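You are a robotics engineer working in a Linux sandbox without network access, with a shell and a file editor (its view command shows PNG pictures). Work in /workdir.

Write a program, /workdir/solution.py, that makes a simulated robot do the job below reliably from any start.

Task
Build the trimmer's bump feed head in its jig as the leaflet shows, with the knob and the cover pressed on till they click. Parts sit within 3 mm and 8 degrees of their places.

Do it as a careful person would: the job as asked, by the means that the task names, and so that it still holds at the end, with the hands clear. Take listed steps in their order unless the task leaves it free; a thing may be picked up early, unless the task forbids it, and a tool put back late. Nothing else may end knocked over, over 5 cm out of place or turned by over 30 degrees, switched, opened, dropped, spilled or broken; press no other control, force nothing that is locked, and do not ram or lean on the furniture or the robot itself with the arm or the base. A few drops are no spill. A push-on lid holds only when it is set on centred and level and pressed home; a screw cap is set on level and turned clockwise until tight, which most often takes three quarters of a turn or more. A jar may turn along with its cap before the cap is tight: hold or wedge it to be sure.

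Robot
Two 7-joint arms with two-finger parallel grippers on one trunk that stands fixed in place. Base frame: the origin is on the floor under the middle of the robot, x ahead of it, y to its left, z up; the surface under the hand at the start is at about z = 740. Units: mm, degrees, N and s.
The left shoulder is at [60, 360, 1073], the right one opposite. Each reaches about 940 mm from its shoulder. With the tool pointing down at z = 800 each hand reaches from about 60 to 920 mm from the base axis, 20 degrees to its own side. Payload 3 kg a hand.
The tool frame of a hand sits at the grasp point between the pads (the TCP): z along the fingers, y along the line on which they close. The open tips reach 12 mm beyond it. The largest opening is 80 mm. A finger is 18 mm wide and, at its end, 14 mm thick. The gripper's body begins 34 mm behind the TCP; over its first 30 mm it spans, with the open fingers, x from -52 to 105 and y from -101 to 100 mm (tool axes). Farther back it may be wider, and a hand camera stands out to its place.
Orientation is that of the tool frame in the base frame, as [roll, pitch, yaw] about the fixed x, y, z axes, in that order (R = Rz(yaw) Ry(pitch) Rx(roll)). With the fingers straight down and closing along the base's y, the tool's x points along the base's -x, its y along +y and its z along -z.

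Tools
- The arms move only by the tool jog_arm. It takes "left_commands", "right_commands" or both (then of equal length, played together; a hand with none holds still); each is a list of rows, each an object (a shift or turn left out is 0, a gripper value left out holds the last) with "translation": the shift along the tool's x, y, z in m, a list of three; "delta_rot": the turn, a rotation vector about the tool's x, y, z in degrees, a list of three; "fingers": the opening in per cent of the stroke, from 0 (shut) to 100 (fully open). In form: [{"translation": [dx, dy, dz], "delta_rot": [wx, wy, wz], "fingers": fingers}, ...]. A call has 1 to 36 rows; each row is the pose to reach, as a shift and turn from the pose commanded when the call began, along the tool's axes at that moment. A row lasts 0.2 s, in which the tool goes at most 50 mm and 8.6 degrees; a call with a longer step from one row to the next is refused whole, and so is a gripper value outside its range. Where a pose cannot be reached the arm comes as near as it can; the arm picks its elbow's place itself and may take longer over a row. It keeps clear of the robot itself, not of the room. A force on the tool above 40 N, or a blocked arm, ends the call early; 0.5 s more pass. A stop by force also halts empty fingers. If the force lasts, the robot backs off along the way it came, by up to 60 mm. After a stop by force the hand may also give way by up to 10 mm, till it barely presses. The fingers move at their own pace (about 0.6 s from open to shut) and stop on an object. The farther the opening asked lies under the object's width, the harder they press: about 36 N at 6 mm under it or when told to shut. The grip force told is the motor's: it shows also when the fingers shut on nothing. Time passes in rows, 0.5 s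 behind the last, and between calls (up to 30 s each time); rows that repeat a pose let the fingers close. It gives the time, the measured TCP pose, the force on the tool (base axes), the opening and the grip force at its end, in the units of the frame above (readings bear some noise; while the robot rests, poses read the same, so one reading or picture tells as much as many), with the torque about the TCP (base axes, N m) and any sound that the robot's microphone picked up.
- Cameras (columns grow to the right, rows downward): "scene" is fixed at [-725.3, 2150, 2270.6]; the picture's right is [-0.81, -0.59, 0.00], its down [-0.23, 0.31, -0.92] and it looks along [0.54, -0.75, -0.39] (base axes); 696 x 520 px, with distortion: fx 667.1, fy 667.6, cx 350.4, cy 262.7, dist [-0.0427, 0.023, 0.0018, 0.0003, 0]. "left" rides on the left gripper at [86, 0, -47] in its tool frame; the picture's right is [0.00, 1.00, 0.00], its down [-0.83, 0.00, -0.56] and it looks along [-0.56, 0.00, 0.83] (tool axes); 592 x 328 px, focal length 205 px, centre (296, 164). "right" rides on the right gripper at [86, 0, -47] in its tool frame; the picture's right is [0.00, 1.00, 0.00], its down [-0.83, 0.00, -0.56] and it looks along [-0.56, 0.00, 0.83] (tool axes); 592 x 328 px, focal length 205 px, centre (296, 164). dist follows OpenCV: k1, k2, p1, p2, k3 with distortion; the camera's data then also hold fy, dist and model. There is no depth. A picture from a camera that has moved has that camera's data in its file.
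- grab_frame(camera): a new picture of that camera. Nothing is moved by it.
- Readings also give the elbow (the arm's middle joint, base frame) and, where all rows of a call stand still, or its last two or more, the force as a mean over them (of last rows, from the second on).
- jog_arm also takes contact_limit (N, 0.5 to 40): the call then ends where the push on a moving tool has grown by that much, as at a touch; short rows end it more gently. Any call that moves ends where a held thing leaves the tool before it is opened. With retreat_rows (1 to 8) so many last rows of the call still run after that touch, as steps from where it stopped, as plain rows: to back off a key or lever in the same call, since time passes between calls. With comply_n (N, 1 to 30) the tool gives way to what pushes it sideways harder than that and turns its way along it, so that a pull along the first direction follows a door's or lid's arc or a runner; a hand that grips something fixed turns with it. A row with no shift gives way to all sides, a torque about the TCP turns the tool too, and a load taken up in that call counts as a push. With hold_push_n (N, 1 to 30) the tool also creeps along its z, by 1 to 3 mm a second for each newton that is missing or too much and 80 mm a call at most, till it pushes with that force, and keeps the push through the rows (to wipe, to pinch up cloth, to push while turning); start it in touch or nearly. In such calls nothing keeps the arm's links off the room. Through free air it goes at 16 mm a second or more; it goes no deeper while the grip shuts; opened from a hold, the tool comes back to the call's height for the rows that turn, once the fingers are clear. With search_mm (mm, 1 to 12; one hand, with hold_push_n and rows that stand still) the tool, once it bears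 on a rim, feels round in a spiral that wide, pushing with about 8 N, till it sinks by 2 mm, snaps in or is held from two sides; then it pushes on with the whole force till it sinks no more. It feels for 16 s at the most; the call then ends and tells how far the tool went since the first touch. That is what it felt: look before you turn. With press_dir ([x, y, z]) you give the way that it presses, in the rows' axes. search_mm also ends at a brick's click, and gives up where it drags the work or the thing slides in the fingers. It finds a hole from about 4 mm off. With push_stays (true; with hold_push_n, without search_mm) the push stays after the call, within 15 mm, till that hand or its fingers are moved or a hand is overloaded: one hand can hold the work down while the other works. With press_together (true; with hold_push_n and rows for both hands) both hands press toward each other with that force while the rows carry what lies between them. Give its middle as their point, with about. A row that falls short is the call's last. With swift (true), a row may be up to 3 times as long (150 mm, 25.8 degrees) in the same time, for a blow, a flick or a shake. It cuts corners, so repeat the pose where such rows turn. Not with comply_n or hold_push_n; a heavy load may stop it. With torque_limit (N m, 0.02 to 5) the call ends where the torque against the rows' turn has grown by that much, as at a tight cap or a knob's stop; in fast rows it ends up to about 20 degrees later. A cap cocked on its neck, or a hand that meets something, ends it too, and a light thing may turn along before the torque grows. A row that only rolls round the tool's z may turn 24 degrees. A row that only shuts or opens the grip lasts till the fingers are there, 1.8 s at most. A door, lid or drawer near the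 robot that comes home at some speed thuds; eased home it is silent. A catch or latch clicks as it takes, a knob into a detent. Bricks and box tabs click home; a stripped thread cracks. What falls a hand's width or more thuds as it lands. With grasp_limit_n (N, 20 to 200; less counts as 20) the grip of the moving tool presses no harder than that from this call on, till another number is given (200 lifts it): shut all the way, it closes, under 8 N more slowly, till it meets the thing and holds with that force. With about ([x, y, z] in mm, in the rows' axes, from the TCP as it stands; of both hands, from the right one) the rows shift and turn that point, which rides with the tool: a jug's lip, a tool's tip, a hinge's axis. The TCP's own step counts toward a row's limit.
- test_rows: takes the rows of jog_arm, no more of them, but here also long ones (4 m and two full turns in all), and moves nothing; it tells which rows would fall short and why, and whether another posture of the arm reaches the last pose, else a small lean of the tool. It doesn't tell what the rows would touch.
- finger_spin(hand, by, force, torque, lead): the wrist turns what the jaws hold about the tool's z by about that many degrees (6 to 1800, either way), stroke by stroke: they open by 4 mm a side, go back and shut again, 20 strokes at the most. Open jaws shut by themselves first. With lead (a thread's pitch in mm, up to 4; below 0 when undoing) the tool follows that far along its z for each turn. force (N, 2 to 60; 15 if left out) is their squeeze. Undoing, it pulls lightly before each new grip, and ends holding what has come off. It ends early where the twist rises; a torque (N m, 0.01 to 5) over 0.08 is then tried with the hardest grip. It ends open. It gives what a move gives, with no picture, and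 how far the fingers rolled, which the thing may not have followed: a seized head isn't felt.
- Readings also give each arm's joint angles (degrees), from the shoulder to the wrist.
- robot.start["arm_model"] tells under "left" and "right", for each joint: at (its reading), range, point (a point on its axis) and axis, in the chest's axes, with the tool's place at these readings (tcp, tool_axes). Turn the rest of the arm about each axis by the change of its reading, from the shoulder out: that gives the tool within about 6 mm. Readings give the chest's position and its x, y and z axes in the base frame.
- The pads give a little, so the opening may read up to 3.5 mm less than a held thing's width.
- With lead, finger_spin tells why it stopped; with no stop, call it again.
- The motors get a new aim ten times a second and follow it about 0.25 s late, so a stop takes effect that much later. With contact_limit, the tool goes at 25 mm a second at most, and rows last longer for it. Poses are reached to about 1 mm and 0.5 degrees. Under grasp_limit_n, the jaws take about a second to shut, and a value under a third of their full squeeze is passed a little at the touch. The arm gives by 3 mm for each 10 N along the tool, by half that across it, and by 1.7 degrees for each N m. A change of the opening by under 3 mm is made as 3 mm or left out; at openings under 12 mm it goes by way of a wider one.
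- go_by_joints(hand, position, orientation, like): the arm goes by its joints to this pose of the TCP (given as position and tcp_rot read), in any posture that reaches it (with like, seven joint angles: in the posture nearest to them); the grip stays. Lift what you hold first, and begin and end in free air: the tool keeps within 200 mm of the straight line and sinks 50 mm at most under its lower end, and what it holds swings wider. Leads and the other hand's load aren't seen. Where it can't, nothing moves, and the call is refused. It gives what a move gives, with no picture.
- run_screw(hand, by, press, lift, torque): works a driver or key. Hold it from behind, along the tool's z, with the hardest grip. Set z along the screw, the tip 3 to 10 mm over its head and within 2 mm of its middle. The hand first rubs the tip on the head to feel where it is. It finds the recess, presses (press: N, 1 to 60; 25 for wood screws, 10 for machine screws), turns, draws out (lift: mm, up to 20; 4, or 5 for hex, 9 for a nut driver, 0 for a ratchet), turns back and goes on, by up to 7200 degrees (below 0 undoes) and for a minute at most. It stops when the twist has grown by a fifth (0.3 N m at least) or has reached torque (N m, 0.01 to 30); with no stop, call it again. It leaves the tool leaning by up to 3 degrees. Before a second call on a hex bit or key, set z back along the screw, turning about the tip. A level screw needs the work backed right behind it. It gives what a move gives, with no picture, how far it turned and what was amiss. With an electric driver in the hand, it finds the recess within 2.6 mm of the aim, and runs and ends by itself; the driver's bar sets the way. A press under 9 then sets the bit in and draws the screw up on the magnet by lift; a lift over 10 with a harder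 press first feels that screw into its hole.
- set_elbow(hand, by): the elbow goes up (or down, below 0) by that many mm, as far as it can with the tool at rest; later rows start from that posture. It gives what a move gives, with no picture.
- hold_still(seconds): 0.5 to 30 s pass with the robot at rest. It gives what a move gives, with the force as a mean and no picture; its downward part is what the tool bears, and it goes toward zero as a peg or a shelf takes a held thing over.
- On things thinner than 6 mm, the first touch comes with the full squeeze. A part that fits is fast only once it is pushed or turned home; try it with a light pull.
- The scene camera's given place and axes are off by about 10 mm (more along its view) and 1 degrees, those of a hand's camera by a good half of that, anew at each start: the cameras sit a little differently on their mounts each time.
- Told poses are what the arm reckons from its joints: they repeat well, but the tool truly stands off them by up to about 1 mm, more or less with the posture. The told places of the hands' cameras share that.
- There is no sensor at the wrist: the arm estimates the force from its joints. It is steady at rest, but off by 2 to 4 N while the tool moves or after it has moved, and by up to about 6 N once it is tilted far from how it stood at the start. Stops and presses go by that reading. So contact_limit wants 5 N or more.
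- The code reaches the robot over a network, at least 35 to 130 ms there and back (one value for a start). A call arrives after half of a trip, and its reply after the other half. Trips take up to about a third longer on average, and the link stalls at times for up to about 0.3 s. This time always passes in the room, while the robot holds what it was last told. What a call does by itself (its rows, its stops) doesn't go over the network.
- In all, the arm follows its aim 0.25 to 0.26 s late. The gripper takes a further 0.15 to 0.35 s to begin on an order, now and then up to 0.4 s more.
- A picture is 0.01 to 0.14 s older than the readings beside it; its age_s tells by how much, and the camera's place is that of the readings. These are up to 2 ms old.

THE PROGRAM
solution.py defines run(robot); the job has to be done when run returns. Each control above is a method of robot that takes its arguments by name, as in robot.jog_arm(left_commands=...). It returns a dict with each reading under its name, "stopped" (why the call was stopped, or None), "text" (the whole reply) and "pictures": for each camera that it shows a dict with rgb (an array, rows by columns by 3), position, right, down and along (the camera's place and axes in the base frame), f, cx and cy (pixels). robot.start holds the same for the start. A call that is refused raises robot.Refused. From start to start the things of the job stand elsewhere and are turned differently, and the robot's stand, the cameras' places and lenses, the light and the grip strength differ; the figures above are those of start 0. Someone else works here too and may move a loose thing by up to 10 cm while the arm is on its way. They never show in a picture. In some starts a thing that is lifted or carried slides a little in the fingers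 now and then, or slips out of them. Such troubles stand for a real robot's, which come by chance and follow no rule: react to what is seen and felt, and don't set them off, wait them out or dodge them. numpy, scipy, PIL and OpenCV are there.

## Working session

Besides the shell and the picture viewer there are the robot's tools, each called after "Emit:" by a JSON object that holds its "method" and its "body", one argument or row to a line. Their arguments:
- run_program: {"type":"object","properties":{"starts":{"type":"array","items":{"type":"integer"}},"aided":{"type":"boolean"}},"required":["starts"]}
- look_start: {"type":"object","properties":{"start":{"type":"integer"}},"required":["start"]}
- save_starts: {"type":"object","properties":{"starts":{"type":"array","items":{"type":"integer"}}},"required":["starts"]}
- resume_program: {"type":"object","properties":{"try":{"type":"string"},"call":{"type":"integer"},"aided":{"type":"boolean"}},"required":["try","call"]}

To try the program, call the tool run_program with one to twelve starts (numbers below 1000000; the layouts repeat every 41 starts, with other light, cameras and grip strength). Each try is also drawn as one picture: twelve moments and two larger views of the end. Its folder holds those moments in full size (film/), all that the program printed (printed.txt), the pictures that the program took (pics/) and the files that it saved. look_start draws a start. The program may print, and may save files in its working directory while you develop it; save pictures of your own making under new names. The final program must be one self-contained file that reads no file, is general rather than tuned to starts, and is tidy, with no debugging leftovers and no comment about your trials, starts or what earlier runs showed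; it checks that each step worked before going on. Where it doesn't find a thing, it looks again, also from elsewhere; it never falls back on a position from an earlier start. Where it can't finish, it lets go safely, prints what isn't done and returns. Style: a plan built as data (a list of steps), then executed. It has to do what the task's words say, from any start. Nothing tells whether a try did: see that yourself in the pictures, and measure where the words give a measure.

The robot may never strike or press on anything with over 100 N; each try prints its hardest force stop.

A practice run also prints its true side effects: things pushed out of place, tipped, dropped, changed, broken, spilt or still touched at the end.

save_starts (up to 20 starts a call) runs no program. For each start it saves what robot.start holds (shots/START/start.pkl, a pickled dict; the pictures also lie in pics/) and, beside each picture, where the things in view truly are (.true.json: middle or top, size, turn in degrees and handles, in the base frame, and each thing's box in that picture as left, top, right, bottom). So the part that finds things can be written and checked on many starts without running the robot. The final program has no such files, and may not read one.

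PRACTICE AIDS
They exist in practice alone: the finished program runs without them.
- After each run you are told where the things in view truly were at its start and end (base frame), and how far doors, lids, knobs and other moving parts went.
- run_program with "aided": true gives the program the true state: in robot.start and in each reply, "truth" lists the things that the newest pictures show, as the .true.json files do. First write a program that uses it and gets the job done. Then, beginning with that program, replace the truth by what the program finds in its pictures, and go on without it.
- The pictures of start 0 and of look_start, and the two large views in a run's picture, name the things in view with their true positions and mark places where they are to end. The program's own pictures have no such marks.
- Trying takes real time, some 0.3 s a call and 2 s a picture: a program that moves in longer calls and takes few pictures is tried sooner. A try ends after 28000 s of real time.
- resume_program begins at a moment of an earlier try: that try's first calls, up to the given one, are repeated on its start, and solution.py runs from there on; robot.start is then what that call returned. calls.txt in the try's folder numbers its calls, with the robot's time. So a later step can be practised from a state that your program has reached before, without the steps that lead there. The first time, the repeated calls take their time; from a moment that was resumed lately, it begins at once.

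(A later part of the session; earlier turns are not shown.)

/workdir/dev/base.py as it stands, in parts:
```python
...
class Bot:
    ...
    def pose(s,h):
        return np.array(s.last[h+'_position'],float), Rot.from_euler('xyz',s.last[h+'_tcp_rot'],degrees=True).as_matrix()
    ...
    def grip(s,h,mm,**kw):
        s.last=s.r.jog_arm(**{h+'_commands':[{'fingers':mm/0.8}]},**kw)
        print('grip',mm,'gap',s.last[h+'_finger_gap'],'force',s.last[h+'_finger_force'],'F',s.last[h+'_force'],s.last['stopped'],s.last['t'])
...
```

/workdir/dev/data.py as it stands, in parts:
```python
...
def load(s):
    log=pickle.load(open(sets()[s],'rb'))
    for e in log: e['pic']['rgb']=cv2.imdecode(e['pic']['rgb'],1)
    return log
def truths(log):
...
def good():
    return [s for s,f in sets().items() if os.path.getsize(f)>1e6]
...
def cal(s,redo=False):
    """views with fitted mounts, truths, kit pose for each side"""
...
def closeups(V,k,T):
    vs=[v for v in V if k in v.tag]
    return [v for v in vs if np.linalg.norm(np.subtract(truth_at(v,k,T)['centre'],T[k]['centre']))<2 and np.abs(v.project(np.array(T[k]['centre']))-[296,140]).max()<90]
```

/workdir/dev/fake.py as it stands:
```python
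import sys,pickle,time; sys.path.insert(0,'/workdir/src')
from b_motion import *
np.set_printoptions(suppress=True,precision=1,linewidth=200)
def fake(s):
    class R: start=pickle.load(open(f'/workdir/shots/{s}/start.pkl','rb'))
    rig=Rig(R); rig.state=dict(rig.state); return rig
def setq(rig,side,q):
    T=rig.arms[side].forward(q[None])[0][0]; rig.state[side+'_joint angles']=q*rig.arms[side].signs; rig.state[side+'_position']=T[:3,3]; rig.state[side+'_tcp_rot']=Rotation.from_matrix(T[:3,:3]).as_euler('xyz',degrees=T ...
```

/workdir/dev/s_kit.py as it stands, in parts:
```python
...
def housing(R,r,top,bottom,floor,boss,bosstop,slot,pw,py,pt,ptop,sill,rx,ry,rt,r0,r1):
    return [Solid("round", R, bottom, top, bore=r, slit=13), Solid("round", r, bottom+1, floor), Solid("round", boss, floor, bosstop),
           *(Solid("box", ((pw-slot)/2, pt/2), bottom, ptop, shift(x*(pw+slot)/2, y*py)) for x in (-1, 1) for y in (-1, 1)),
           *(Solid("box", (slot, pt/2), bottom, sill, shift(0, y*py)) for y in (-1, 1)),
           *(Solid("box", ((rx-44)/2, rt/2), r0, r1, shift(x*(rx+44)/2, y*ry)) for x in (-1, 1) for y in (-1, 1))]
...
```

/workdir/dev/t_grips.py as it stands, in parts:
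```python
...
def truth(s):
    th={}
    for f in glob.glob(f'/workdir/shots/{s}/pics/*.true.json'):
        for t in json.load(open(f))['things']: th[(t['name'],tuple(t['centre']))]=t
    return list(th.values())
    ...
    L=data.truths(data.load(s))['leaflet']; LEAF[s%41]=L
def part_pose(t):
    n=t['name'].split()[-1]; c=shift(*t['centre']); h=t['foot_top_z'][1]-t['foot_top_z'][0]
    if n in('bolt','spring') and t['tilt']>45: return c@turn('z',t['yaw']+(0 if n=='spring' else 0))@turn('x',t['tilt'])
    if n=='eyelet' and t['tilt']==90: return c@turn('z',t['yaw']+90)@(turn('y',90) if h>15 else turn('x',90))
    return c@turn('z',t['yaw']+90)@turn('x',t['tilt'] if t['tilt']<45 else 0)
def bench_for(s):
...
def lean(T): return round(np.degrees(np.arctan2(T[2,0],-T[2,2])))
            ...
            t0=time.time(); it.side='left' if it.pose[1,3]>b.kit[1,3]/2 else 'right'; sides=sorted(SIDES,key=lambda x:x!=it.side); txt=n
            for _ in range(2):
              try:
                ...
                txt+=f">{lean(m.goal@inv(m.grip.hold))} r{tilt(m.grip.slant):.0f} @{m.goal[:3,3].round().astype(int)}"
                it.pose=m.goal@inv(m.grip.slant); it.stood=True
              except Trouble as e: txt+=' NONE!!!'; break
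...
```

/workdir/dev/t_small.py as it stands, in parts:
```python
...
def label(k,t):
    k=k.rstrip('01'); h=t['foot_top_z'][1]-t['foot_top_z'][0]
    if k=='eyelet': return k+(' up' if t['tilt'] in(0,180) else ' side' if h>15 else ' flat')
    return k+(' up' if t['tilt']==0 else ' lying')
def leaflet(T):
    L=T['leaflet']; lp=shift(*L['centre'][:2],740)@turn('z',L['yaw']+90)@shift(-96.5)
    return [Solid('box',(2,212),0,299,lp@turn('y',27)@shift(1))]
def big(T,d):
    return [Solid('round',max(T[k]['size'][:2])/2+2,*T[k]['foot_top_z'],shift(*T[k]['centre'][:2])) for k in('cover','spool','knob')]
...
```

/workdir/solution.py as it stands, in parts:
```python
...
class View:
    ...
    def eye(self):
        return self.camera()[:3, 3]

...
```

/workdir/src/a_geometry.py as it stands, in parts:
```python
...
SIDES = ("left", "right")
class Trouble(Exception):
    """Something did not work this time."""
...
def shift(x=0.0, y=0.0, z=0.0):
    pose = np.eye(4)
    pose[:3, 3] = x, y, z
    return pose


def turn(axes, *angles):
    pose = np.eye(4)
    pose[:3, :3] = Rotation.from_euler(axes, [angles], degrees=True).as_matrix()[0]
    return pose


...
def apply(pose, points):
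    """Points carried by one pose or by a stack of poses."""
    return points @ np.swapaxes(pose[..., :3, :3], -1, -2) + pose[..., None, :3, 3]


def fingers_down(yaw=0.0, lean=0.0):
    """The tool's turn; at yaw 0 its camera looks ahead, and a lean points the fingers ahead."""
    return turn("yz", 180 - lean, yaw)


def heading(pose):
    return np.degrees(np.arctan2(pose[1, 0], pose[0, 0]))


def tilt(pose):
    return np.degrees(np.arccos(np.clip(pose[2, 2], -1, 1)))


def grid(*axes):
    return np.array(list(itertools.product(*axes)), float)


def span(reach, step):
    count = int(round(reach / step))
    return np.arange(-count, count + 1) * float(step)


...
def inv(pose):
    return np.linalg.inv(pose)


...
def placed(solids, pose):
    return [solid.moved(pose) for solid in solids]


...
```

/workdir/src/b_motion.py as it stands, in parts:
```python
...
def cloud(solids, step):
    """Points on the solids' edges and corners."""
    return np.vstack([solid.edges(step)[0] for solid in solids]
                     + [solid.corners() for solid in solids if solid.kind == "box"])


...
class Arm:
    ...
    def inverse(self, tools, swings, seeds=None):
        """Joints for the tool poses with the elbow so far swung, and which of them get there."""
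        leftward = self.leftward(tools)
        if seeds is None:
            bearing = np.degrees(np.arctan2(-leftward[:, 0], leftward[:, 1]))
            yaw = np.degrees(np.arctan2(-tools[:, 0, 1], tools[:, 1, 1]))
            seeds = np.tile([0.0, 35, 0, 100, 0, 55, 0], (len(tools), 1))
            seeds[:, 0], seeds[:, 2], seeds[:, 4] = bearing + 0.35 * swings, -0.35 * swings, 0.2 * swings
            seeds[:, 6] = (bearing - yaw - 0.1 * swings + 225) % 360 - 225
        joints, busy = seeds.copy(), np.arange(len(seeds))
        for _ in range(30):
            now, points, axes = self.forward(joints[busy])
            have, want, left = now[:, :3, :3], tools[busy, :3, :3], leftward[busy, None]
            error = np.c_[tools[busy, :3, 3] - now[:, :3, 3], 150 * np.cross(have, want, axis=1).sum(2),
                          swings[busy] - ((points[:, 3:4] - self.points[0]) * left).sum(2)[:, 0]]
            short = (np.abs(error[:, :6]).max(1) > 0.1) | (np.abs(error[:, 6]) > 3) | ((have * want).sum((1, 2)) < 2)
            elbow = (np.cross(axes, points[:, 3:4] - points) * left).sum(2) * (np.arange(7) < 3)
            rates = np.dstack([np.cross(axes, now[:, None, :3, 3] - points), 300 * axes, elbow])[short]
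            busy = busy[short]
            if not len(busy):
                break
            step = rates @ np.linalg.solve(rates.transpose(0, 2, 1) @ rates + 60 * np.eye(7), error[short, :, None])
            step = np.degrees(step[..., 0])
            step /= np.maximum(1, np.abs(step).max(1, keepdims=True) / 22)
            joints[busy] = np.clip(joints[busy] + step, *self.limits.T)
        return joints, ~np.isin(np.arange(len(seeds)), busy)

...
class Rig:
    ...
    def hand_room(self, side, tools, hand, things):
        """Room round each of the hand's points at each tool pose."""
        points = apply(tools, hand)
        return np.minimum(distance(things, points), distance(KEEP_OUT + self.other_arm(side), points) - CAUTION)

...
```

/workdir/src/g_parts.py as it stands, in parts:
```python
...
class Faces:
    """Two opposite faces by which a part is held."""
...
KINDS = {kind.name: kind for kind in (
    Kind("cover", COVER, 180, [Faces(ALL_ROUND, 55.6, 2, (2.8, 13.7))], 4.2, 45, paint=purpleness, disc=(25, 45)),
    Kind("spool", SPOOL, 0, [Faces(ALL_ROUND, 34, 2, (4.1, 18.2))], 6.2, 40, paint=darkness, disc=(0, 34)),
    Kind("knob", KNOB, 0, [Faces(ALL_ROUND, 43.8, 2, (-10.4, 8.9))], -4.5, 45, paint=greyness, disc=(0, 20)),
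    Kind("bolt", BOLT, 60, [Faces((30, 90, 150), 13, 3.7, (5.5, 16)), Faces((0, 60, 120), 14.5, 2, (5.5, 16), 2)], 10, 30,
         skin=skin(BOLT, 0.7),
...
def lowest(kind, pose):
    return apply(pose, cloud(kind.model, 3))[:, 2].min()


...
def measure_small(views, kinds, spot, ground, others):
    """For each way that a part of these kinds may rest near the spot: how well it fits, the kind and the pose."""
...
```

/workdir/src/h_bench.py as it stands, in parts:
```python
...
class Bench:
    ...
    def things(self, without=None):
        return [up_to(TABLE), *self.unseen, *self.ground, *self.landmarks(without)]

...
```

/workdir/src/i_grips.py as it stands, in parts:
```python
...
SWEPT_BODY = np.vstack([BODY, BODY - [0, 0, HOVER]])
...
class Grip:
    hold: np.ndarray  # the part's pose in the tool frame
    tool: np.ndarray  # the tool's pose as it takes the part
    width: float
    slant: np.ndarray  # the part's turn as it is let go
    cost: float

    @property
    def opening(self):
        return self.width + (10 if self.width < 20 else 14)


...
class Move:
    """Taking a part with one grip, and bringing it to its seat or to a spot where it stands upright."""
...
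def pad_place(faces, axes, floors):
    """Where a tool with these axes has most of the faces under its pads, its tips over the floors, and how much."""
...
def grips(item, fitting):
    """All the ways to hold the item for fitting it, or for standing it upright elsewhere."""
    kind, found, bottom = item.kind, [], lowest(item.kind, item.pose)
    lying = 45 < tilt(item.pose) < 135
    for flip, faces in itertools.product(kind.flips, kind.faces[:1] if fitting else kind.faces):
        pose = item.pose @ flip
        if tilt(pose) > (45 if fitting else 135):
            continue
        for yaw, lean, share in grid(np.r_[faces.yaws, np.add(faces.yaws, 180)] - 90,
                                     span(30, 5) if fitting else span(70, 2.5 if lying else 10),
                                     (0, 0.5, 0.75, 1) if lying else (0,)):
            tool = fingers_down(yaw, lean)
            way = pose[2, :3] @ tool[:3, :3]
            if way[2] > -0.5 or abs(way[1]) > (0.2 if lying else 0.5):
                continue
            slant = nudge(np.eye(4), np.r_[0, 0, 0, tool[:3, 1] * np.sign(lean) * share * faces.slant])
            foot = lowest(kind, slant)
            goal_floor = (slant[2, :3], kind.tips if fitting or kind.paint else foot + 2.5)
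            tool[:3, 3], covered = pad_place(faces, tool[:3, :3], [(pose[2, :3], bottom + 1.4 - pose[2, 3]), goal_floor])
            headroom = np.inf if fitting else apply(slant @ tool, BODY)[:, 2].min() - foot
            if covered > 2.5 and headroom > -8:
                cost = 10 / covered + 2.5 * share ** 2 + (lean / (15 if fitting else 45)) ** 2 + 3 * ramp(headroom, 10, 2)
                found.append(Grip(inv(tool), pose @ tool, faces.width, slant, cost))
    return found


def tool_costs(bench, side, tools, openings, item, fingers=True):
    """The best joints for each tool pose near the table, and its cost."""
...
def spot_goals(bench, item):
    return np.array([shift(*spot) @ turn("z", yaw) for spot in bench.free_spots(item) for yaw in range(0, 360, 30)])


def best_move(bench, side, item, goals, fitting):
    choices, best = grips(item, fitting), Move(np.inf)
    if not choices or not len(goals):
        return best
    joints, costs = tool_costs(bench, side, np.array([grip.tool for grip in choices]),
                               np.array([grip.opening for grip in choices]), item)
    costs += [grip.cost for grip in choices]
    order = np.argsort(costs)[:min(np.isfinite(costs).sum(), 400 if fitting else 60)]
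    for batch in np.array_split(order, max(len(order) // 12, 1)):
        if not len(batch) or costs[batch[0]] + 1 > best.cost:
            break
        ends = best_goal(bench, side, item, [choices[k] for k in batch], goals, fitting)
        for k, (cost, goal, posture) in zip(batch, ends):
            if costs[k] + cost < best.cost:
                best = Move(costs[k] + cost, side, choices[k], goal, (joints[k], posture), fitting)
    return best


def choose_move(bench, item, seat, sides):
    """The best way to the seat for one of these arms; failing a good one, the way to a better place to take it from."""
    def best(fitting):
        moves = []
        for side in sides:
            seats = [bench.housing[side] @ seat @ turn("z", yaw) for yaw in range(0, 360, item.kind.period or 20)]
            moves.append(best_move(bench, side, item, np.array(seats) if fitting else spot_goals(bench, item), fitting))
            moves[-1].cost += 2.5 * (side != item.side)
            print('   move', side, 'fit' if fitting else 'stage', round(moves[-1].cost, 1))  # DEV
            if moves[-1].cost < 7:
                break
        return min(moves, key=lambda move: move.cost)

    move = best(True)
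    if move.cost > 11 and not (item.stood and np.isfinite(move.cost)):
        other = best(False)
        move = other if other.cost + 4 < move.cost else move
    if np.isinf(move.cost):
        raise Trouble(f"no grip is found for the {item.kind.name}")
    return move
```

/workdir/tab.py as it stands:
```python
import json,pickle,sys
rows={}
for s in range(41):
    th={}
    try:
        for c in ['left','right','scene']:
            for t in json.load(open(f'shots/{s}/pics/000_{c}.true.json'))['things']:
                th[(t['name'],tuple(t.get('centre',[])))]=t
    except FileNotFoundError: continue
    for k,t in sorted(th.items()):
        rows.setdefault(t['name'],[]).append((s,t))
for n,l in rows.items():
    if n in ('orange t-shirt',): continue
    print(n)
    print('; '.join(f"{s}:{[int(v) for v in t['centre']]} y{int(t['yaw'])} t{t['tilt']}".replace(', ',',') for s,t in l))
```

```bash
cd /workdir/src; python3 - <<'E'
s=open('b_motion.py').read()
s=s.replace('''            seeds[:, 6] = (bearing - yaw - 0.1 * swings + 225) % 360 - 225
''','''            least = self.limits[6].mean() - 180
            seeds[:, 6] = (bearing - yaw - 0.1 * swings - least) % 360 + least
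''')
open('b_motion.py','w').write(s)
E
cd ../dev; cat > t_why.py <<'E'
from t_grips import *
i_grips.print=print
s,n=int(sys.argv[1]),sys.argv[2]
b=bench_for(s); print('kit',b.kit[:3,3],heading(b.kit),'leaflet',b.leaflet[:3,3],heading(b.leaflet))
print([ (t['name'],t['centre'],t['yaw'],t['tilt'],t['size']) for t in truth(s) if n in t['name']])
for it in [i for i in b.items if i.kind.name==n]:
  print('part in kit',(inv(b.kit)@it.pose)[:3,3],'in leaflet',(inv(b.leaflet)@it.pose)[:3,3], 'axis',it.pose[:3,2],'lowest',lowest(it.kind,it.pose))
  for fitting in (True,False):
    ch=grips(it,fitting); print('fitting',fitting,len(ch))
    if not ch: continue
    tools=np.array([g.tool for g in ch]); things=b.things(it)
    for side in SIDES:
        room=b.rig.hand_room(side,tools,SWEPT_BODY,things).min(1)
        c=tool_costs(b,side,tools,np.array([g.opening for g in ch]),it)[1]; c0=tool_costs(b,side,tools,np.array([g.opening for g in ch]),it,False)[1]
        print(side,'body ok',(room>3.5).sum(),'arm ok',np.isfinite(c0).sum(),'fingers ok',np.isfinite(c).sum())
        if len(sys.argv)>3:
            for g,r,x,y in zip(ch,room,c0,c): print('  ',lean(g.tool),round(heading(g.tool)),g.width,round(tilt(g.slant)),round(g.cost,1),'room',round(r,1),round(x,1),round(y,1))
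E
python3 t_why.py 1 bolt; python3 t_why.py 2 spring
```

```text
kit [745.  30. 740.] 0.0 leaflet [928.9  33.6 740. ] 5.0
[('arbor bolt', [647.0, 53.0, 746.0], 178.0, 83, [13.0, 15.0, 32.0])]
part in kit [-98.  23.   6.] in leaflet [-279.1   43.9    6. ] axis [0.  1.  0.1] lowest 740.1791605141165
fitting True 0
fitting False 111
left body ok 0 arm ok 0 fingers ok 0
right body ok 0 arm ok 0 fingers ok 0
kit [745. -20. 740.] 0.0 leaflet [920.7 -20.7 740. ] 4.0
[('bump spring', [894.0, 126.0, 752.0], 94.0, 90, [25.0, 25.0, 26.0])]
part in kit [149. 146.  12.] in leaflet [-16.4 148.2  12. ] axis [1.  0.1 0. ] lowest 739.5911390737743
fitting True 0
fitting False 188
left body ok 12 arm ok 6 fingers ok 6
right body ok 12 arm ok 0 fingers ok 0
```

```bash
cd /workdir/dev; cat data.py; cat t_small2.py; python3 ../tab.py | head -60
```

```text
import sys,pickle,glob,time,os; sys.path.insert(0,'/workdir/src')
import numpy as np, cv2
np.set_printoptions(suppress=True,precision=1,linewidth=200)
def sets():
    d={}
    for f in sorted(glob.glob('/workdir/runs/*/data.pkl')):
        d[int(f.split('start')[1].split('/')[0])]=f
    return d
def load(s):
    log=pickle.load(open(sets()[s],'rb'))
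    for e in log: e['pic']['rgb']=cv2.imdecode(e['pic']['rgb'],1)
    return log
def truths(log):
    out={}
    for e in log:
        for t in e['truth']:
            key=t['name'].split()[-1]
            if key=='eyelet':
                old=[k for k in out if 'eyelet' in k]
                d=[np.linalg.norm(np.subtract(out[k]['centre'],t['centre'])) for k in old]
                key=old[int(np.argmin(d))] if d and (min(d)<5 or len(old)==2) else key+str(len(old))
            out[key]=t
    return out
def sheet(images,cols,name,scale=1):
    h=max(i.shape[0] for i in images); w=max(i.shape[1] for i in images)
    rows=(len(images)+cols-1)//cols
    S=np.zeros((rows*h,cols*w,3),np.uint8)
    for k,i in enumerate(images):
        if i.ndim==2: i=np.dstack([i]*3)
        S[k//cols*h:k//cols*h+i.shape[0],k%cols*w:k%cols*w+i.shape[1]]=i
    if scale!=1: S=cv2.resize(S,None,fx=scale,fy=scale,interpolation=cv2.INTER_AREA if scale<1 else cv2.INTER_CUBIC)
    cv2.imwrite(f'/workdir/pics/{name}.png',S[:,:,::-1])
def good():
    return [s for s,f in sets().items() if os.path.getsize(f)>1e6]
def views(log,mounts=None):
    from c_vision import View
    mounts=mounts or {s:np.zeros(6) for s in ('left','right')}
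    out=[]
    for e in log:
        v=View(e['pic'],e['tool'],e['gap'],mounts[e['side']]); v.tag=e['tag']; v.side=e['side']; v.truth=e['truth']; out.append(v)
    return out
def crop(v,p,half=40,zoom=2,img=None):
    u=v.project(np.array(p,float)); img=v.rgb if img is None else img
    M=np.array([[zoom,0,half*zoom-zoom*u[0]],[0,zoom,half*zoom-zoom*u[1]]],float)
    return cv2.warpAffine(img,M,(2*half*zoom,)*2,flags=cv2.INTER_CUBIC)
def cal(s,redo=False):
    """views with fitted mounts, truths, kit pose for each side"""
    import d_models as m
    log=load(s); T=truths(log); V=views(log); H=T['housing']; kit=m.shift(*H['centre'][:2],740)@m.turn('z',H['yaw']+90)
    f=f'/tmp/cal_{s}.pkl'
    if redo or not os.path.exists(f):
        out={}
        for side in m.SIDES:
            vs=[v for v in V if v.side==side and v.tag in('over','survey','housing')]
            k=m.fit(vs,m.BOARD+m.HOUSING[:1],kit,m.FLAT,(12,10,8,6,4),mount=vs[0].mount)
            k=m.fit(vs,m.BOARD+m.HOUSING,k,m.RAISED,(3,2,1.5),mount=vs[0].mount)
            out[side]=(vs[0].mount.copy(),k)
        pickle.dump(out,open(f,'wb'))
    out=pickle.load(open(f,'rb'))
    for v in V: v.mount[:]=out[v.side][0]; v.kit=out[v.side][1]
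    T['kit']=kit
    import f_finding as ff
    for side in m.SIDES:
        ov=[v for v in V if v.side==side and v.tag=='over']; g=ff.balance(ov,kit)
        for v in V:
            if v.side==side and v.tag!='over': v.rgb*=np.float32(g)
    return V,T
def draw(v,solids,p,half=60,zoom=4,others=(),sp=2,dots=True):
    u0=v.project(np.array(p,float)); im=np.clip(crop(v,p,half,zoom),0,255).astype(np.uint8)
    if dots:
      for u in v.project(v.outline(solids,sp,others)[0]):
        q=(u-u0+half)*zoom; cv2.circle(im,(int(q[0]*4),int(q[1]*4)),3,(0,255,0),-1,cv2.LINE_AA,2)
    return im
def truth_at(v,k,T):
    """the truth of part k as it was when view v was taken"""
    c=[t for t in v.truth if k.rstrip('01') in t['name']]
    return min(c,key=lambda t:np.linalg.norm(np.subtract(t['centre'],T[k]['centre']))) if c and 'eyelet' not in k else T[k]
def closeups(V,k,T):
    vs=[v for v in V if k in v.tag]
    return [v for v in vs if np.linalg.norm(np.subtract(truth_at(v,k,T)['centre'],T[k]['centre']))<2 and np.abs(v.project(np.array(T[k]['centre']))-[296,140]).max()<90]
from data import *
from g_parts import *
np.set_printoptions(precision=2)
from t_small import label,big
SM=[KINDS[n] for n in('bolt','eyelet','spring')]
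names=['bolt up','bolt lying','eyelet up','eyelet side','eyelet flat','spring up','spring lying']
COIL=[Solid('round',11.6,z-2.3,z+2.3) for z in (-9,0,9)]
def coil(vs,pose,others,blur=1.0):
    pts,d=join([Solid('round',11.6,z-2.3,z+2.3).edges(1.5) for z in (-9.2,0,9.2)])
    pts=apply(pose,pts); d=d@pose[:3,:3].T; tot=[]
    for v in vs:
        al=v.project(pts+.1*d)-v.project(pts); n=unit(al)[:,::-1]*[-1,1]; w=np.linalg.norm(al,axis=1)*v.shows(pts,others)
        tot.append(np.c_[v.agreement(pts,n,blur)*w,w])
    tot=np.vstack(tot).sum(0); return tot[0]/tot[1]
if __name__=='__main__':
  rng=np.random.default_rng(0)
  for s in sorted(good()):
    V,T=cal(s); L=T['leaflet']; lp=shift(*L['centre'][:2],740)@turn('z',L['yaw']+90)@shift(-96.5)
    for k in sys.argv[1:]:
        vs=closeups(V,k,T); t=T[k]
        if len(vs)<1: continue
        d=(vs[0].kit-T['kit'])[:3,3]; ground=placed(BOARD+FIXTURES,vs[0].kit); others=placed(HOUSING,vs[0].kit)+placed(LEAFLET,lp)+big(T,d)
        g=t['centre']+d+np.r_[rng.uniform(-6,6,2),0]; t0=time.time()
        res=measure_small(vs,SM,g,ground,others); q=np.array([r[0] for r in res]); b=q.argmax(); p=res[b][2]; Lb=label(k,t)
        print(s,f'{Lb:13s}','  ' if names[b]==Lb else 'XX',q,'err',(p[:3,3]-t['centre']-d).round(1),round((heading(p)-t['yaw']+45)%30-15,1),len(vs),round(time.time()-t0,1),end=' ')
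        print(round((heading(p)-t['yaw']+90)%180-90))
```

```bash
cd /workdir/dev; cat > t_yaw.py <<'E'
from data import *
from g_parts import *
from t_small import label,big
np.set_printoptions(precision=2)
for s in sorted(good()):
    log=load(s); T=truths(log)
    ks=[k for k in T if k[:4] in('bolt','eyel','spri') and T[k]['tilt']>45]
    if not ks: continue
    V,T=cal(s); L=T['leaflet']; lp=shift(*L['centre'][:2],740)@turn('z',L['yaw']+90)@shift(-96.5)
    for k in ks:
        vs=closeups(V,k,T); t=T[k]
        if len(vs)<2: continue
        d=(vs[0].kit-T['kit'])[:3,3]; ground=placed(BOARD+FIXTURES,vs[0].kit); others=placed(HOUSING,vs[0].kit)+placed(LEAFLET,lp)+big(T,d)
        res=measure_small(vs,[KINDS[k.rstrip('01')]],t['centre']+d,ground,others); q,_,p=max(res,key=lambda r:r[0])
        print(s,s%41,k,label(k,t),'true yaw',t['yaw'],t['tilt'],'q',round(q,2),'z axis dir',round(np.degrees(np.arctan2(p[1,2],p[0,2]))),'x',round(heading(p)),'tilt',round(tilt(p)),flush=True)
E
time python3 t_yaw.py
```

```text
123 0 spring spring lying true yaw -147.0 90 q 0.79 z axis dir -58 x 32 tilt 90
124 1 bolt bolt lying true yaw 178.0 83 q 0.78 z axis dir 178 x -92 tilt 83
128 5 eyelet0 eyelet flat true yaw 150.0 90 q 0.85 z axis dir -87 x 3 tilt 90
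128 5 spring spring lying true yaw -99.0 90 q 0.57 z axis dir -18 x 72 tilt 90
131 8 bolt bolt lying true yaw -134.0 83 q 0.77 z axis dir 140 x -130 tilt 83
131 8 eyelet0 eyelet side true yaw -88.0 90 q 0.77 z axis dir 2 x 2 tilt 90
133 10 bolt bolt lying true yaw -177.0 83 q 0.83 z axis dir -177 x -87 tilt 83
133 10 eyelet1 eyelet flat true yaw -146.0 90 q 0.85 z axis dir -16 x 74 tilt 90
134 11 spring spring lying true yaw -9.0 90 q 0.84 z axis dir -98 x -8 tilt 90
141 18 eyelet0 eyelet side true yaw 94.0 90 q 0.7 z axis dir 3 x 3 tilt 90
141 18 eyelet1 eyelet flat true yaw -122.0 90 q 0.84 z axis dir -7 x 83 tilt 90
142 19 eyelet0 eyelet flat true yaw -86.0 90 q 0.86 z axis dir 4 x 94 tilt 90
142 19 eyelet1 eyelet flat true yaw 68.0 90 q 0.86 z axis dir -37 x 53 tilt 90
143 20 eyelet0 eyelet flat true yaw -11.0 90 q 0.82 z axis dir -11 x 79 tilt 90
144 21 spring spring lying true yaw 125.0 90 q 0.74 z axis dir 37 x 127 tilt 90
148 25 bolt bolt lying true yaw -94.0 83 q 0.8 z axis dir 0 x 90 tilt 83
153 30 eyelet0 eyelet side true yaw 143.0 90 q 0.75 z axis dir 53 x 53 tilt 90
153 30 spring spring lying true yaw -178.0 90 q 0.83 z axis dir -90 x 0 tilt 90
156 33 eyelet1 eyelet flat true yaw -16.0 90 q 0.83 z axis dir 74 x 164 tilt 90
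157 34 eyelet0 eyelet flat true yaw -92.0 90 q 0.59 z axis dir -6 x 84 tilt 90
157 34 eyelet1 eyelet flat true yaw -171.0 90 q 0.71 z axis dir 0 x 90 tilt 90
real	0m45.878s
user	0m54.353s
sys	0m0.877s
```

```bash
cd /workdir/dev; python3 - <<'E'
s=open('t_grips.py').read()
s=s.replace('''def part_pose(t):
''','''def part_pose(t):
    if 'bolt' in t['name'] and t['tilt']>45: return shift(*t['centre'])@turn('z',90+{178:178,-134:140,-177:-177,-94:0}[int(t['yaw'])])@turn('x',83)
''')
open('t_grips.py','w').write(s)
E
python3 t_why.py 2 spring x | awk '$7>-3 || NF!=9' | head -120
```

```text
kit [745. -20. 740.] 0.0 leaflet [920.7 -20.7 740. ] 4.0
[('bump spring', [894.0, 126.0, 752.0], 94.0, 90, [25.0, 25.0, 26.0])]
part in kit [149. 146.  12.] in leaflet [-16.4 148.2  12. ] axis [1.  0.1 0. ] lowest 739.5911390737743
fitting True 0
fitting False 188
left body ok 12 arm ok 6 fingers ok 6
   45 4 25 10 5.2 room -1.7 inf inf
   45 4 25 15 4.3 room -1.7 inf inf
   45 4 25 20 4.0 room -1.7 inf inf
   43 4 25 10 5.3 room 1.4 inf inf
   43 4 25 15 5.7 room 1.4 inf inf
   43 4 25 20 4.1 room 1.4 inf inf
   40 4 25 15 6.2 room 4.5 3.0 3.9
   40 4 25 20 4.4 room 4.5 3.0 3.9
   38 4 25 15 6.3 room 7.6 1.6 2.5
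   38 4 25 20 6.4 room 7.6 1.6 2.5
   35 4 25 20 7.5 room 10.7 1.2 2.1
   33 4 25 20 7.7 room 10.8 1.6 2.5
   -20 -176 25 10 6.6 room 8.7 inf inf
   -20 -176 25 15 7.4 room 8.7 inf inf
   -20 -176 25 20 5.8 room 8.7 inf inf
   -22 -176 25 10 6.5 room 4.2 inf inf
   -22 -176 25 15 5.9 room 4.2 inf inf
   -22 -176 25 20 5.3 room 4.2 inf inf
   -25 -176 25 10 6.3 room -0.3 inf inf
   -25 -176 25 15 4.5 room -0.3 inf inf
   -25 -176 25 20 5.2 room -0.3 inf inf
right body ok 12 arm ok 0 fingers ok 0
   45 4 25 10 5.2 room -1.7 inf inf
   45 4 25 15 4.3 room -1.7 inf inf
   45 4 25 20 4.0 room -1.7 inf inf
   43 4 25 10 5.3 room 1.4 inf inf
   43 4 25 15 5.7 room 1.4 inf inf
   43 4 25 20 4.1 room 1.4 inf inf
   40 4 25 15 6.2 room 4.5 inf inf
   40 4 25 20 4.4 room 4.5 inf inf
   38 4 25 15 6.3 room 7.6 inf inf
   38 4 25 20 6.4 room 7.6 inf inf
   35 4 25 20 7.5 room 10.7 inf inf
   33 4 25 20 7.7 room 10.8 inf inf
   -20 -176 25 10 6.6 room 8.7 inf inf
   -20 -176 25 15 7.4 room 8.7 inf inf
   -20 -176 25 20 5.8 room 8.7 inf inf
   -22 -176 25 10 6.5 room 4.2 inf inf
   -22 -176 25 15 5.9 room 4.2 inf inf
   -22 -176 25 20 5.3 room 4.2 inf inf
   -25 -176 25 10 6.3 room -0.3 inf inf
   -25 -176 25 15 4.5 room -0.3 inf inf
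   -25 -176 25 20 5.2 room -0.3 inf inf
```

```bash
cd /workdir/src; python3 - <<'E'
s=open('i_grips.py').read()
s=s.replace('''    slant: np.ndarray  # the part's turn as it is let go
    cost: float
''','''    cost: float
    slant: np.ndarray  # the part's turn as it is let go,
    rest: np.ndarray  # and once it has settled
''')
s=s.replace('''found.append(Grip(inv(tool), pose @ tool, faces.width, slant, cost))
    return found
''','''found.append(Grip(inv(tool), pose @ tool, faces.width, cost, slant, np.eye(4)))
    return found


def carrying_grips(item):
    """The ways to take a lying part, across or by its ends, and lay it down elsewhere just as it lies."""
    found = []
    level = shift(*item.pose[:3, 3]) @ turn("z", heading(item.pose @ turn("y", -90)))
    lie = inv(level) @ item.pose
    points = apply(lie, cloud(item.kind.model, 3))
    for yaw, lean in grid(range(0, 360, 90), span(50, 10)):
        across, tool = yaw % 180 == 0, fingers_down(yaw, lean)
        faces = Faces((), np.ptp(points[:, int(across)]), 4, (points[:, 2].min(), points[:, 2].max()))
        tool[:3, 3], covered = pad_place(faces, tool[:3, :3], [(np.array([0, 0, 1]), faces.heights[0] + 1.4)])
        tool = level @ shift(across * np.mean(item.kind.faces[0].heights)) @ tool
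        if covered > 2.5:
            cost = 10 / covered + (lean / 45) ** 2 + (not across)
            found.append(Grip(inv(tool) @ item.pose, tool, faces.width, cost, lie, lie))
    return found
''')
s=s.replace('''def best_move(bench, side, item, goals, fitting):
    choices, best = grips(item, fitting), Move(np.inf)
''','''def best_move(bench, side, item, choices, goals, fitting):
    best = Move(np.inf)
''')
a=s.index('def choose_move')
s=s[:a]+'''def choose_move(bench, item, seat, sides):
    """The best way to the seat for one of these arms; failing a good one, the way to a better place to take it from."""
    def best(choices, fitting, toll):
        moves = []
        for side in sides:
            seats = [bench.housing[side] @ seat @ turn("z", yaw) for yaw in range(0, 360, item.kind.period or 20)]
            goals = np.array(seats) if fitting else spot_goals(bench, item)
            moves.append(best_move(bench, side, item, choices, goals, fitting))
            moves[-1].cost += toll + 2.5 * (side != item.side)
            print('   move', side, toll, round(moves[-1].cost, 1))  # DEV
            if moves[-1].cost < toll + 7:
                break
        return min(moves, key=lambda move: move.cost)

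    move, extra = best(grips(item, True), True, 0), 20 * item.stood
    if move.cost > 11 + extra:
        move = min(move, best(grips(item, False), False, 4 + extra), key=lambda move: move.cost)
    if move.cost > 15 + extra and tilt(item.pose) > 45:
        move = min(move, best(carrying_grips(item), False, 11 + extra), key=lambda move: move.cost)
    if np.isinf(move.cost):
        raise Trouble(f"no grip is found for the {item.kind.name}")
    return move
'''
open('i_grips.py','w').write(s)
s=open('../dev/t_grips.py').read()
s=s.replace("for _ in range(2):","for _ in range(3):").replace("it.pose=m.goal@inv(m.grip.slant); it.stood=True","it.pose=m.goal@inv(m.grip.slant)@m.grip.rest; it.stood=True; it.side=m.side; sides=sorted(SIDES,key=lambda x:x!=it.side)")
open('../dev/t_grips.py','w').write(s)
E
cd ../dev; (OMP_NUM_THREADS=1 python3 t_grips.py $(seq 0 20) > /tmp/g1.txt 2>&1 &  OMP_NUM_THREADS=1 python3 t_grips.py $(seq 21 40) > /tmp/g2.txt 2>&1; wait); cat /tmp/g1.txt /tmp/g2.txt
```

```text
0 bolt rF c2.1 l0 0s | eyelet rF c1.8 l0 0s | eyelet lF c1.6 l0 0s | spring lS c9.8 l47>-28 r15 @[ 475 -120  756] lF c0.9 l0 2s | spool lF c1.0 l0 0s | knob rF c1.3 l0 0s | cover rF c1.8 l0 1s
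1 bolt lS c8.1 l-26>57 r0 @[525  70 756] lF c1.9 l0 1s | eyelet rF c3.0 l10 0s | eyelet lF c1.9 l0 0s | spring rF c1.2 l-5 1s | spool lF c1.0 l16 0s | knob rF c1.3 l5 1s | cover rF c2.3 l0 1s
2 bolt rF c2.5 l0 0s | eyelet rF c5.4 l-20 0s | eyelet lF c1.6 l0 0s | spring lS c13.0 l40>-30 r20 @[565   0 756] lF c1.0 l0 1s | spool lF c1.0 l-13 0s | knob rF c1.3 l16 1s | cover rF c1.9 l0 1s
3 bolt lF c2.0 l0 0s | eyelet lF c1.6 l0 0s | eyelet lS c5.5 l0>0 r0 @[ 465 -170  749] lF c1.6 l0 1s | spring rF c1.0 l0 0s | spool lF c1.0 l0 0s | knob rF c1.3 l0 0s | cover rF c1.8 l0 1s
4 bolt lF c2.7 l10 0s | eyelet rF c2.1 l0 0s | eyelet rS c6.1 l10>10 r0 @[555  70 763] rF c1.7 l0 0s | spring lF c0.9 l0 0s | spool rF c1.4 l0 1s | knob rF c1.8 l8 0s | cover lF c1.5 l24 1s
5 bolt rF c2.2 l0 0s | eyelet rS c13.4 l50>-29 r11 @[425 -90 750] rF c1.7 l0 3s | eyelet lF c1.6 l0 0s | spring lS c12.6 l40>-30 r20 @[ 465 -130  756] lF c0.9 l0 2s | spool lF c1.0 l9 0s | knob lF c0.9 l0 0s | cover rF c2.6 l1 1s
6 bolt lF c1.9 l0 0s | eyelet lF c1.8 l0 0s | eyelet lS c7.5 l10>10 r0 @[535  10 749] lF c1.6 l0 1s | spring rF c1.2 l0 0s | spool lF c1.0 l0 0s | knob rF c1.2 l0 1s | cover rF c2.0 l0 1s
7 bolt rF c2.5 l0 0s | eyelet rF c6.0 l20 0s | eyelet rF c2.0 l0 0s | spring rF c1.3 l0 0s | spool lF c3.9 l-9 0s | knob rF c2.3 l-10 0s | cover rF c1.9 l10 1s
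8 bolt NONE!!! 0s | eyelet lS c10.9 l-25>47 r18 @[445  10 751] lF c1.6 l0 2s | eyelet rF c1.9 l0 0s | spring lF c0.9 l0 0s | spool lF c1.0 l18 0s | knob rF c1.2 l0 0s | cover rF c1.6 l6 1s
9 bolt rF c2.2 l0 0s | eyelet lF c3.3 l-15 0s | eyelet lF c2.9 l-10 0s | spring rF c1.4 l0 1s | spool lF c1.0 l9 0s | knob lF c0.9 l20 0s | cover rF c1.8 l6 1s
10 bolt rS c9.4 l-28>55 r0 @[525  50 756] rF c2.2 l0 1s | eyelet lF c2.0 l0 0s | eyelet NONE!!! 1s | spring rF c2.1 l10 1s | spool lF c2.1 l5 1s | knob lF c1.9 l5 0s | cover rF c2.1 l-8 0s
11 bolt rF c2.2 l0 0s | eyelet NONE!!! 0s | eyelet lF c3.0 l5 0s | spring lS c8.8 l48>-28 r15 @[495 -90 756] lF c0.9 l0 2s | spool lF c1.0 l0 0s | knob lF c1.0 l19 0s | cover rF c2.0 l-1 1s
12 bolt rF c2.2 l0 0s | eyelet lF c2.7 l0 0s | eyelet lF c5.5 l-20 0s | spring lF c0.9 l0 0s | spool lF c1.0 l0 0s | knob lF c3.0 l9 0s | cover rF c1.6 l-1 1s
13 bolt lF c4.4 l-20 0s | eyelet lS c13.2 l50>-29 r11 @[565   0 750] lF c2.3 l-10 3s | eyelet lS c11.6 l47>-28 r15 @[565   0 750] lF c2.3 l-10 1s | spring rF c1.9 l10 0s | spool lF c2.5 l-15 0s | knob rF c1.4 l0 0s | cover rF c2.3 l0 1s
14 bolt rF c2.0 l0 0s | eyelet lF c7.8 l-25 0s | eyelet lF c1.6 l0 0s | spring rF c1.6 l-10 0s | spool lF c1.0 l0 0s | knob rF c1.1 l0 0s | cover rF c1.7 l0 1s
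15 bolt lF c2.0 l0 0s | eyelet lF c1.6 l0 0s | eyelet rF c6.6 l25 0s | spring lS c16.2 l40>-30 r20 @[525 -80 756] lF c1.0 l0 1s | spool lF c1.0 l0 0s | knob lF c1.5 l4 0s | cover rF c1.9 l0 1s
16 bolt rF c2.3 l0 0s | eyelet lF c1.6 l0 0s | eyelet lF c1.6 l0 0s | spring lF c0.9 l0 0s | spool lF c1.0 l0 0s | knob rF c1.0 l0 0s | cover rF c1.6 l-8 1s
17 bolt rF c2.2 l0 0s | eyelet rS c12.9 l-28>47 r15 @[515   0 750] rF c1.7 l0 2s | eyelet lF c4.7 l20 0s | spring rF c1.2 l0 1s | spool lF c1.0 l0 0s | knob rF c1.2 l0 0s | cover rF c1.8 l0 1s
18 bolt rF c2.2 l0 0s | eyelet rS c17.2 l37>-28 r24 @[ 525 -100  752] rF c1.9 l0 1s | eyelet lS c11.8 l50>-29 r11 @[ 525 -100  750] lF c1.6 l0 2s | spring lF c2.0 l-15 0s | spool lF c1.0 l0 0s | knob lF c0.9 l0 0s | cover rF c1.6 l0 1s
19 bolt lF c6.0 l-25 0s | eyelet rS c15.8 l10>10 r90 @[575 -30 744] rS c31.3 l47>-28 r15 @[575 -30 750] rF c2.4 l10 3s | eyelet lS c17.0 l10>10 r90 @[575 -30 744] lS c32.2 l-28>47 r15 @[575 -30 750] lF c3.1 l-15 2s | spring lF c3.6 l-20 0s | spool lF c3.6 l20 1s | knob rF c1.5 l5 1s | cover rF c2.7 l10 1s
20 bolt rF c2.7 l-5 0s | eyelet rS c15.7 l10>10 r90 @[605 -20 758] rS c36.0 l0>0 r90 @[605 -20 758] rS c35.9 l0>0 r90 @[605 -20 758] 2s | eyelet rF c2.1 l0 0s | spring lF c0.9 l0 0s | spool rF c1.3 l0 1s | knob lF c2.0 l-2 0s | cover lF c1.4 l0 1s
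21 bolt rF c2.4 l-5 0s | eyelet NONE!!! 0s | eyelet lF c1.9 l0 0s | spring lS c17.6 l40>40 r90 @[565 -10 752] lS c28.8 l47>-28 r15 @[565 -10 756] lF c0.9 l0 2s | spool lF c1.0 l0 0s | knob rF c1.5 l0 1s | cover rF c2.3 l0 1s
22 bolt lF c2.0 l0 0s | eyelet NONE!!! 0s | eyelet lF c1.6 l0 0s | spring rF c1.0 l0 1s | spool lF c1.0 l0 0s | knob lF c0.9 l0 0s | cover rF c1.7 l0 1s
23 bolt rF c2.1 l0 0s | eyelet lF c1.6 l0 0s | eyelet rF c1.8 l0 0s | spring rF c1.3 l0 1s | spool lF c1.0 l0 0s | knob rF c1.2 l0 0s | cover rF c1.8 l0 1s
24 bolt rF c2.4 l0 0s | eyelet lF c1.6 l0 0s | eyelet lF c1.7 l0 0s | spring rF c1.5 l0 0s | spool lF c1.2 l-8 1s | knob rF c1.2 l17 0s | cover rF c1.7 l0 1s
25 bolt rS c14.5 l30>30 r83 @[495  50 746] rS c28.9 l-26>57 r0 @[495  50 756] rF c2.0 l0 2s | eyelet lF c1.8 l0 0s | eyelet lF c1.7 l0 0s | spring lF c1.0 l-5 0s | spool lF c1.0 l17 0s | knob rF c1.3 l17 1s | cover rF c1.7 l0 1s
26 bolt lF c1.9 l0 0s | eyelet rF c2.1 l0 0s | eyelet lF c1.6 l0 0s | spring lF c0.9 l0 0s | spool lF c1.0 l0 0s | knob rF c1.0 l0 0s | cover rF c1.7 l0 1s
27 bolt rF c2.1 l0 0s | eyelet lS c11.6 l47>-28 r15 @[475 -70 750] lF c1.6 l0 2s | eyelet rF c2.2 l0 0s | spring lF c0.9 l0 0s | spool lF c1.0 l0 0s | knob lF c2.2 l5 1s | cover rF c1.4 l-8 1s
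28 bolt lF c1.9 l0 0s | eyelet NONE!!! 0s | eyelet lF c1.6 l0 0s | spring lF c1.0 l0 1s | spool lF c1.0 l0 0s | knob rF c1.8 l27 0s | cover rF c1.8 l-1 1s
29 bolt lF c1.9 l0 0s | eyelet lF c1.6 l0 0s | eyelet lF c8.6 l25 0s | spring lF c0.9 l0 0s | spool lF c1.0 l0 0s | knob rF c1.2 l5 1s | cover rF c1.7 l-9 1s
30 bolt lF c2.3 l-5 0s | eyelet NONE!!! 0s | eyelet lF c1.8 l0 0s | spring lS c8.8 l47>-28 r15 @[495 -60 756] lF c1.1 l-5 2s | spool lF c1.2 l-5 1s | knob rF c1.3 l0 1s | cover rF c1.8 l0 1s
31 bolt rF c2.3 l0 0s | eyelet lF c1.9 l0 0s | eyelet lS c15.2 l0>0 r90 @[505  50 744] lS c31.5 l48>-28 r15 @[505  50 750] lF c1.6 l0 4s | spring rF c1.2 l0 1s | spool lF c1.0 l0 0s | knob rF c1.1 l0 0s | cover rF c1.8 l0 1s
32 bolt lF c1.9 l0 0s | eyelet lF c9.2 l25 0s | eyelet NONE!!! 1s | spring rF c1.7 l5 1s | spool lF c1.0 l0 0s | knob rF c1.1 l0 0s | cover rF c1.8 l0 1s
33 bolt rF c5.7 l20 0s | eyelet lF c1.7 l0 0s | eyelet lS c16.9 l10>10 r90 @[565  50 744] lS c31.3 l47>-28 r15 @[565  50 750] lF c1.7 l0 3s | spring rF c1.4 l0 0s | spool lF c2.2 l5 0s | knob rF c1.3 l0 0s | cover rF c2.2 l0 1s
34 bolt lF c1.9 l0 0s | eyelet NONE!!! 1s | eyelet NONE!!! 0s | spring lF c0.9 l0 0s | spool rF c1.4 l0 0s | knob lF c1.6 l-10 0s | cover lF c1.3 l-6 1s
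35 bolt lF c1.9 l0 0s | eyelet lS c11.6 l47>-28 r15 @[515   0 750] lF c1.6 l0 1s | eyelet lF c1.6 l0 0s | spring rF c1.3 l0 0s | spool lF c1.0 l0 0s | knob rF c1.1 l0 0s | cover rF c1.8 l0 1s
36 bolt lF c1.9 l0 0s | eyelet lF c1.7 l0 0s | eyelet NONE!!! 0s | spring rS c10.6 l-28>47 r15 @[515   0 756] rF c1.0 l0 2s | spool lF c1.0 l0 0s | knob rF c1.3 l5 0s | cover rF c1.4 l8 1s
37 bolt lF c1.9 l0 0s | eyelet lS c8.8 l10>10 r0 @[475  50 749] lF c1.6 l0 0s | eyelet lF c1.6 l0 0s | spring lF c0.9 l0 0s | spool lF c1.0 l0 0s | knob rF c1.0 l0 0s | cover rF c1.7 l0 1s
38 bolt lF c1.9 l0 0s | eyelet rF c2.0 l0 0s | eyelet NONE!!! 0s | spring rF c1.1 l0 0s | spool lF c1.1 l-14 0s | knob rF c1.4 l0 0s | cover rF c1.8 l0 1s
39 bolt lF c1.9 l0 0s | eyelet lS c11.6 l-20>46 r24 @[ 475 -160  752] lF c1.6 l0 2s | eyelet rF c1.8 l0 0s | spring rF c1.1 l0 0s | spool lF c1.0 l0 0s | knob lF c1.8 l7 0s | cover rF c1.8 l0 1s
40 bolt rF c2.0 l0 0s | eyelet lS c13.3 l-28>47 r15 @[515 -20 750] lF c1.6 l0 3s | eyelet lF c1.9 l0 0s | spring lF c0.9 l0 0s | spool lF c1.0 l0 0s | knob rF c1.6 l-5 0s | cover rF c1.7 l8 1s
```

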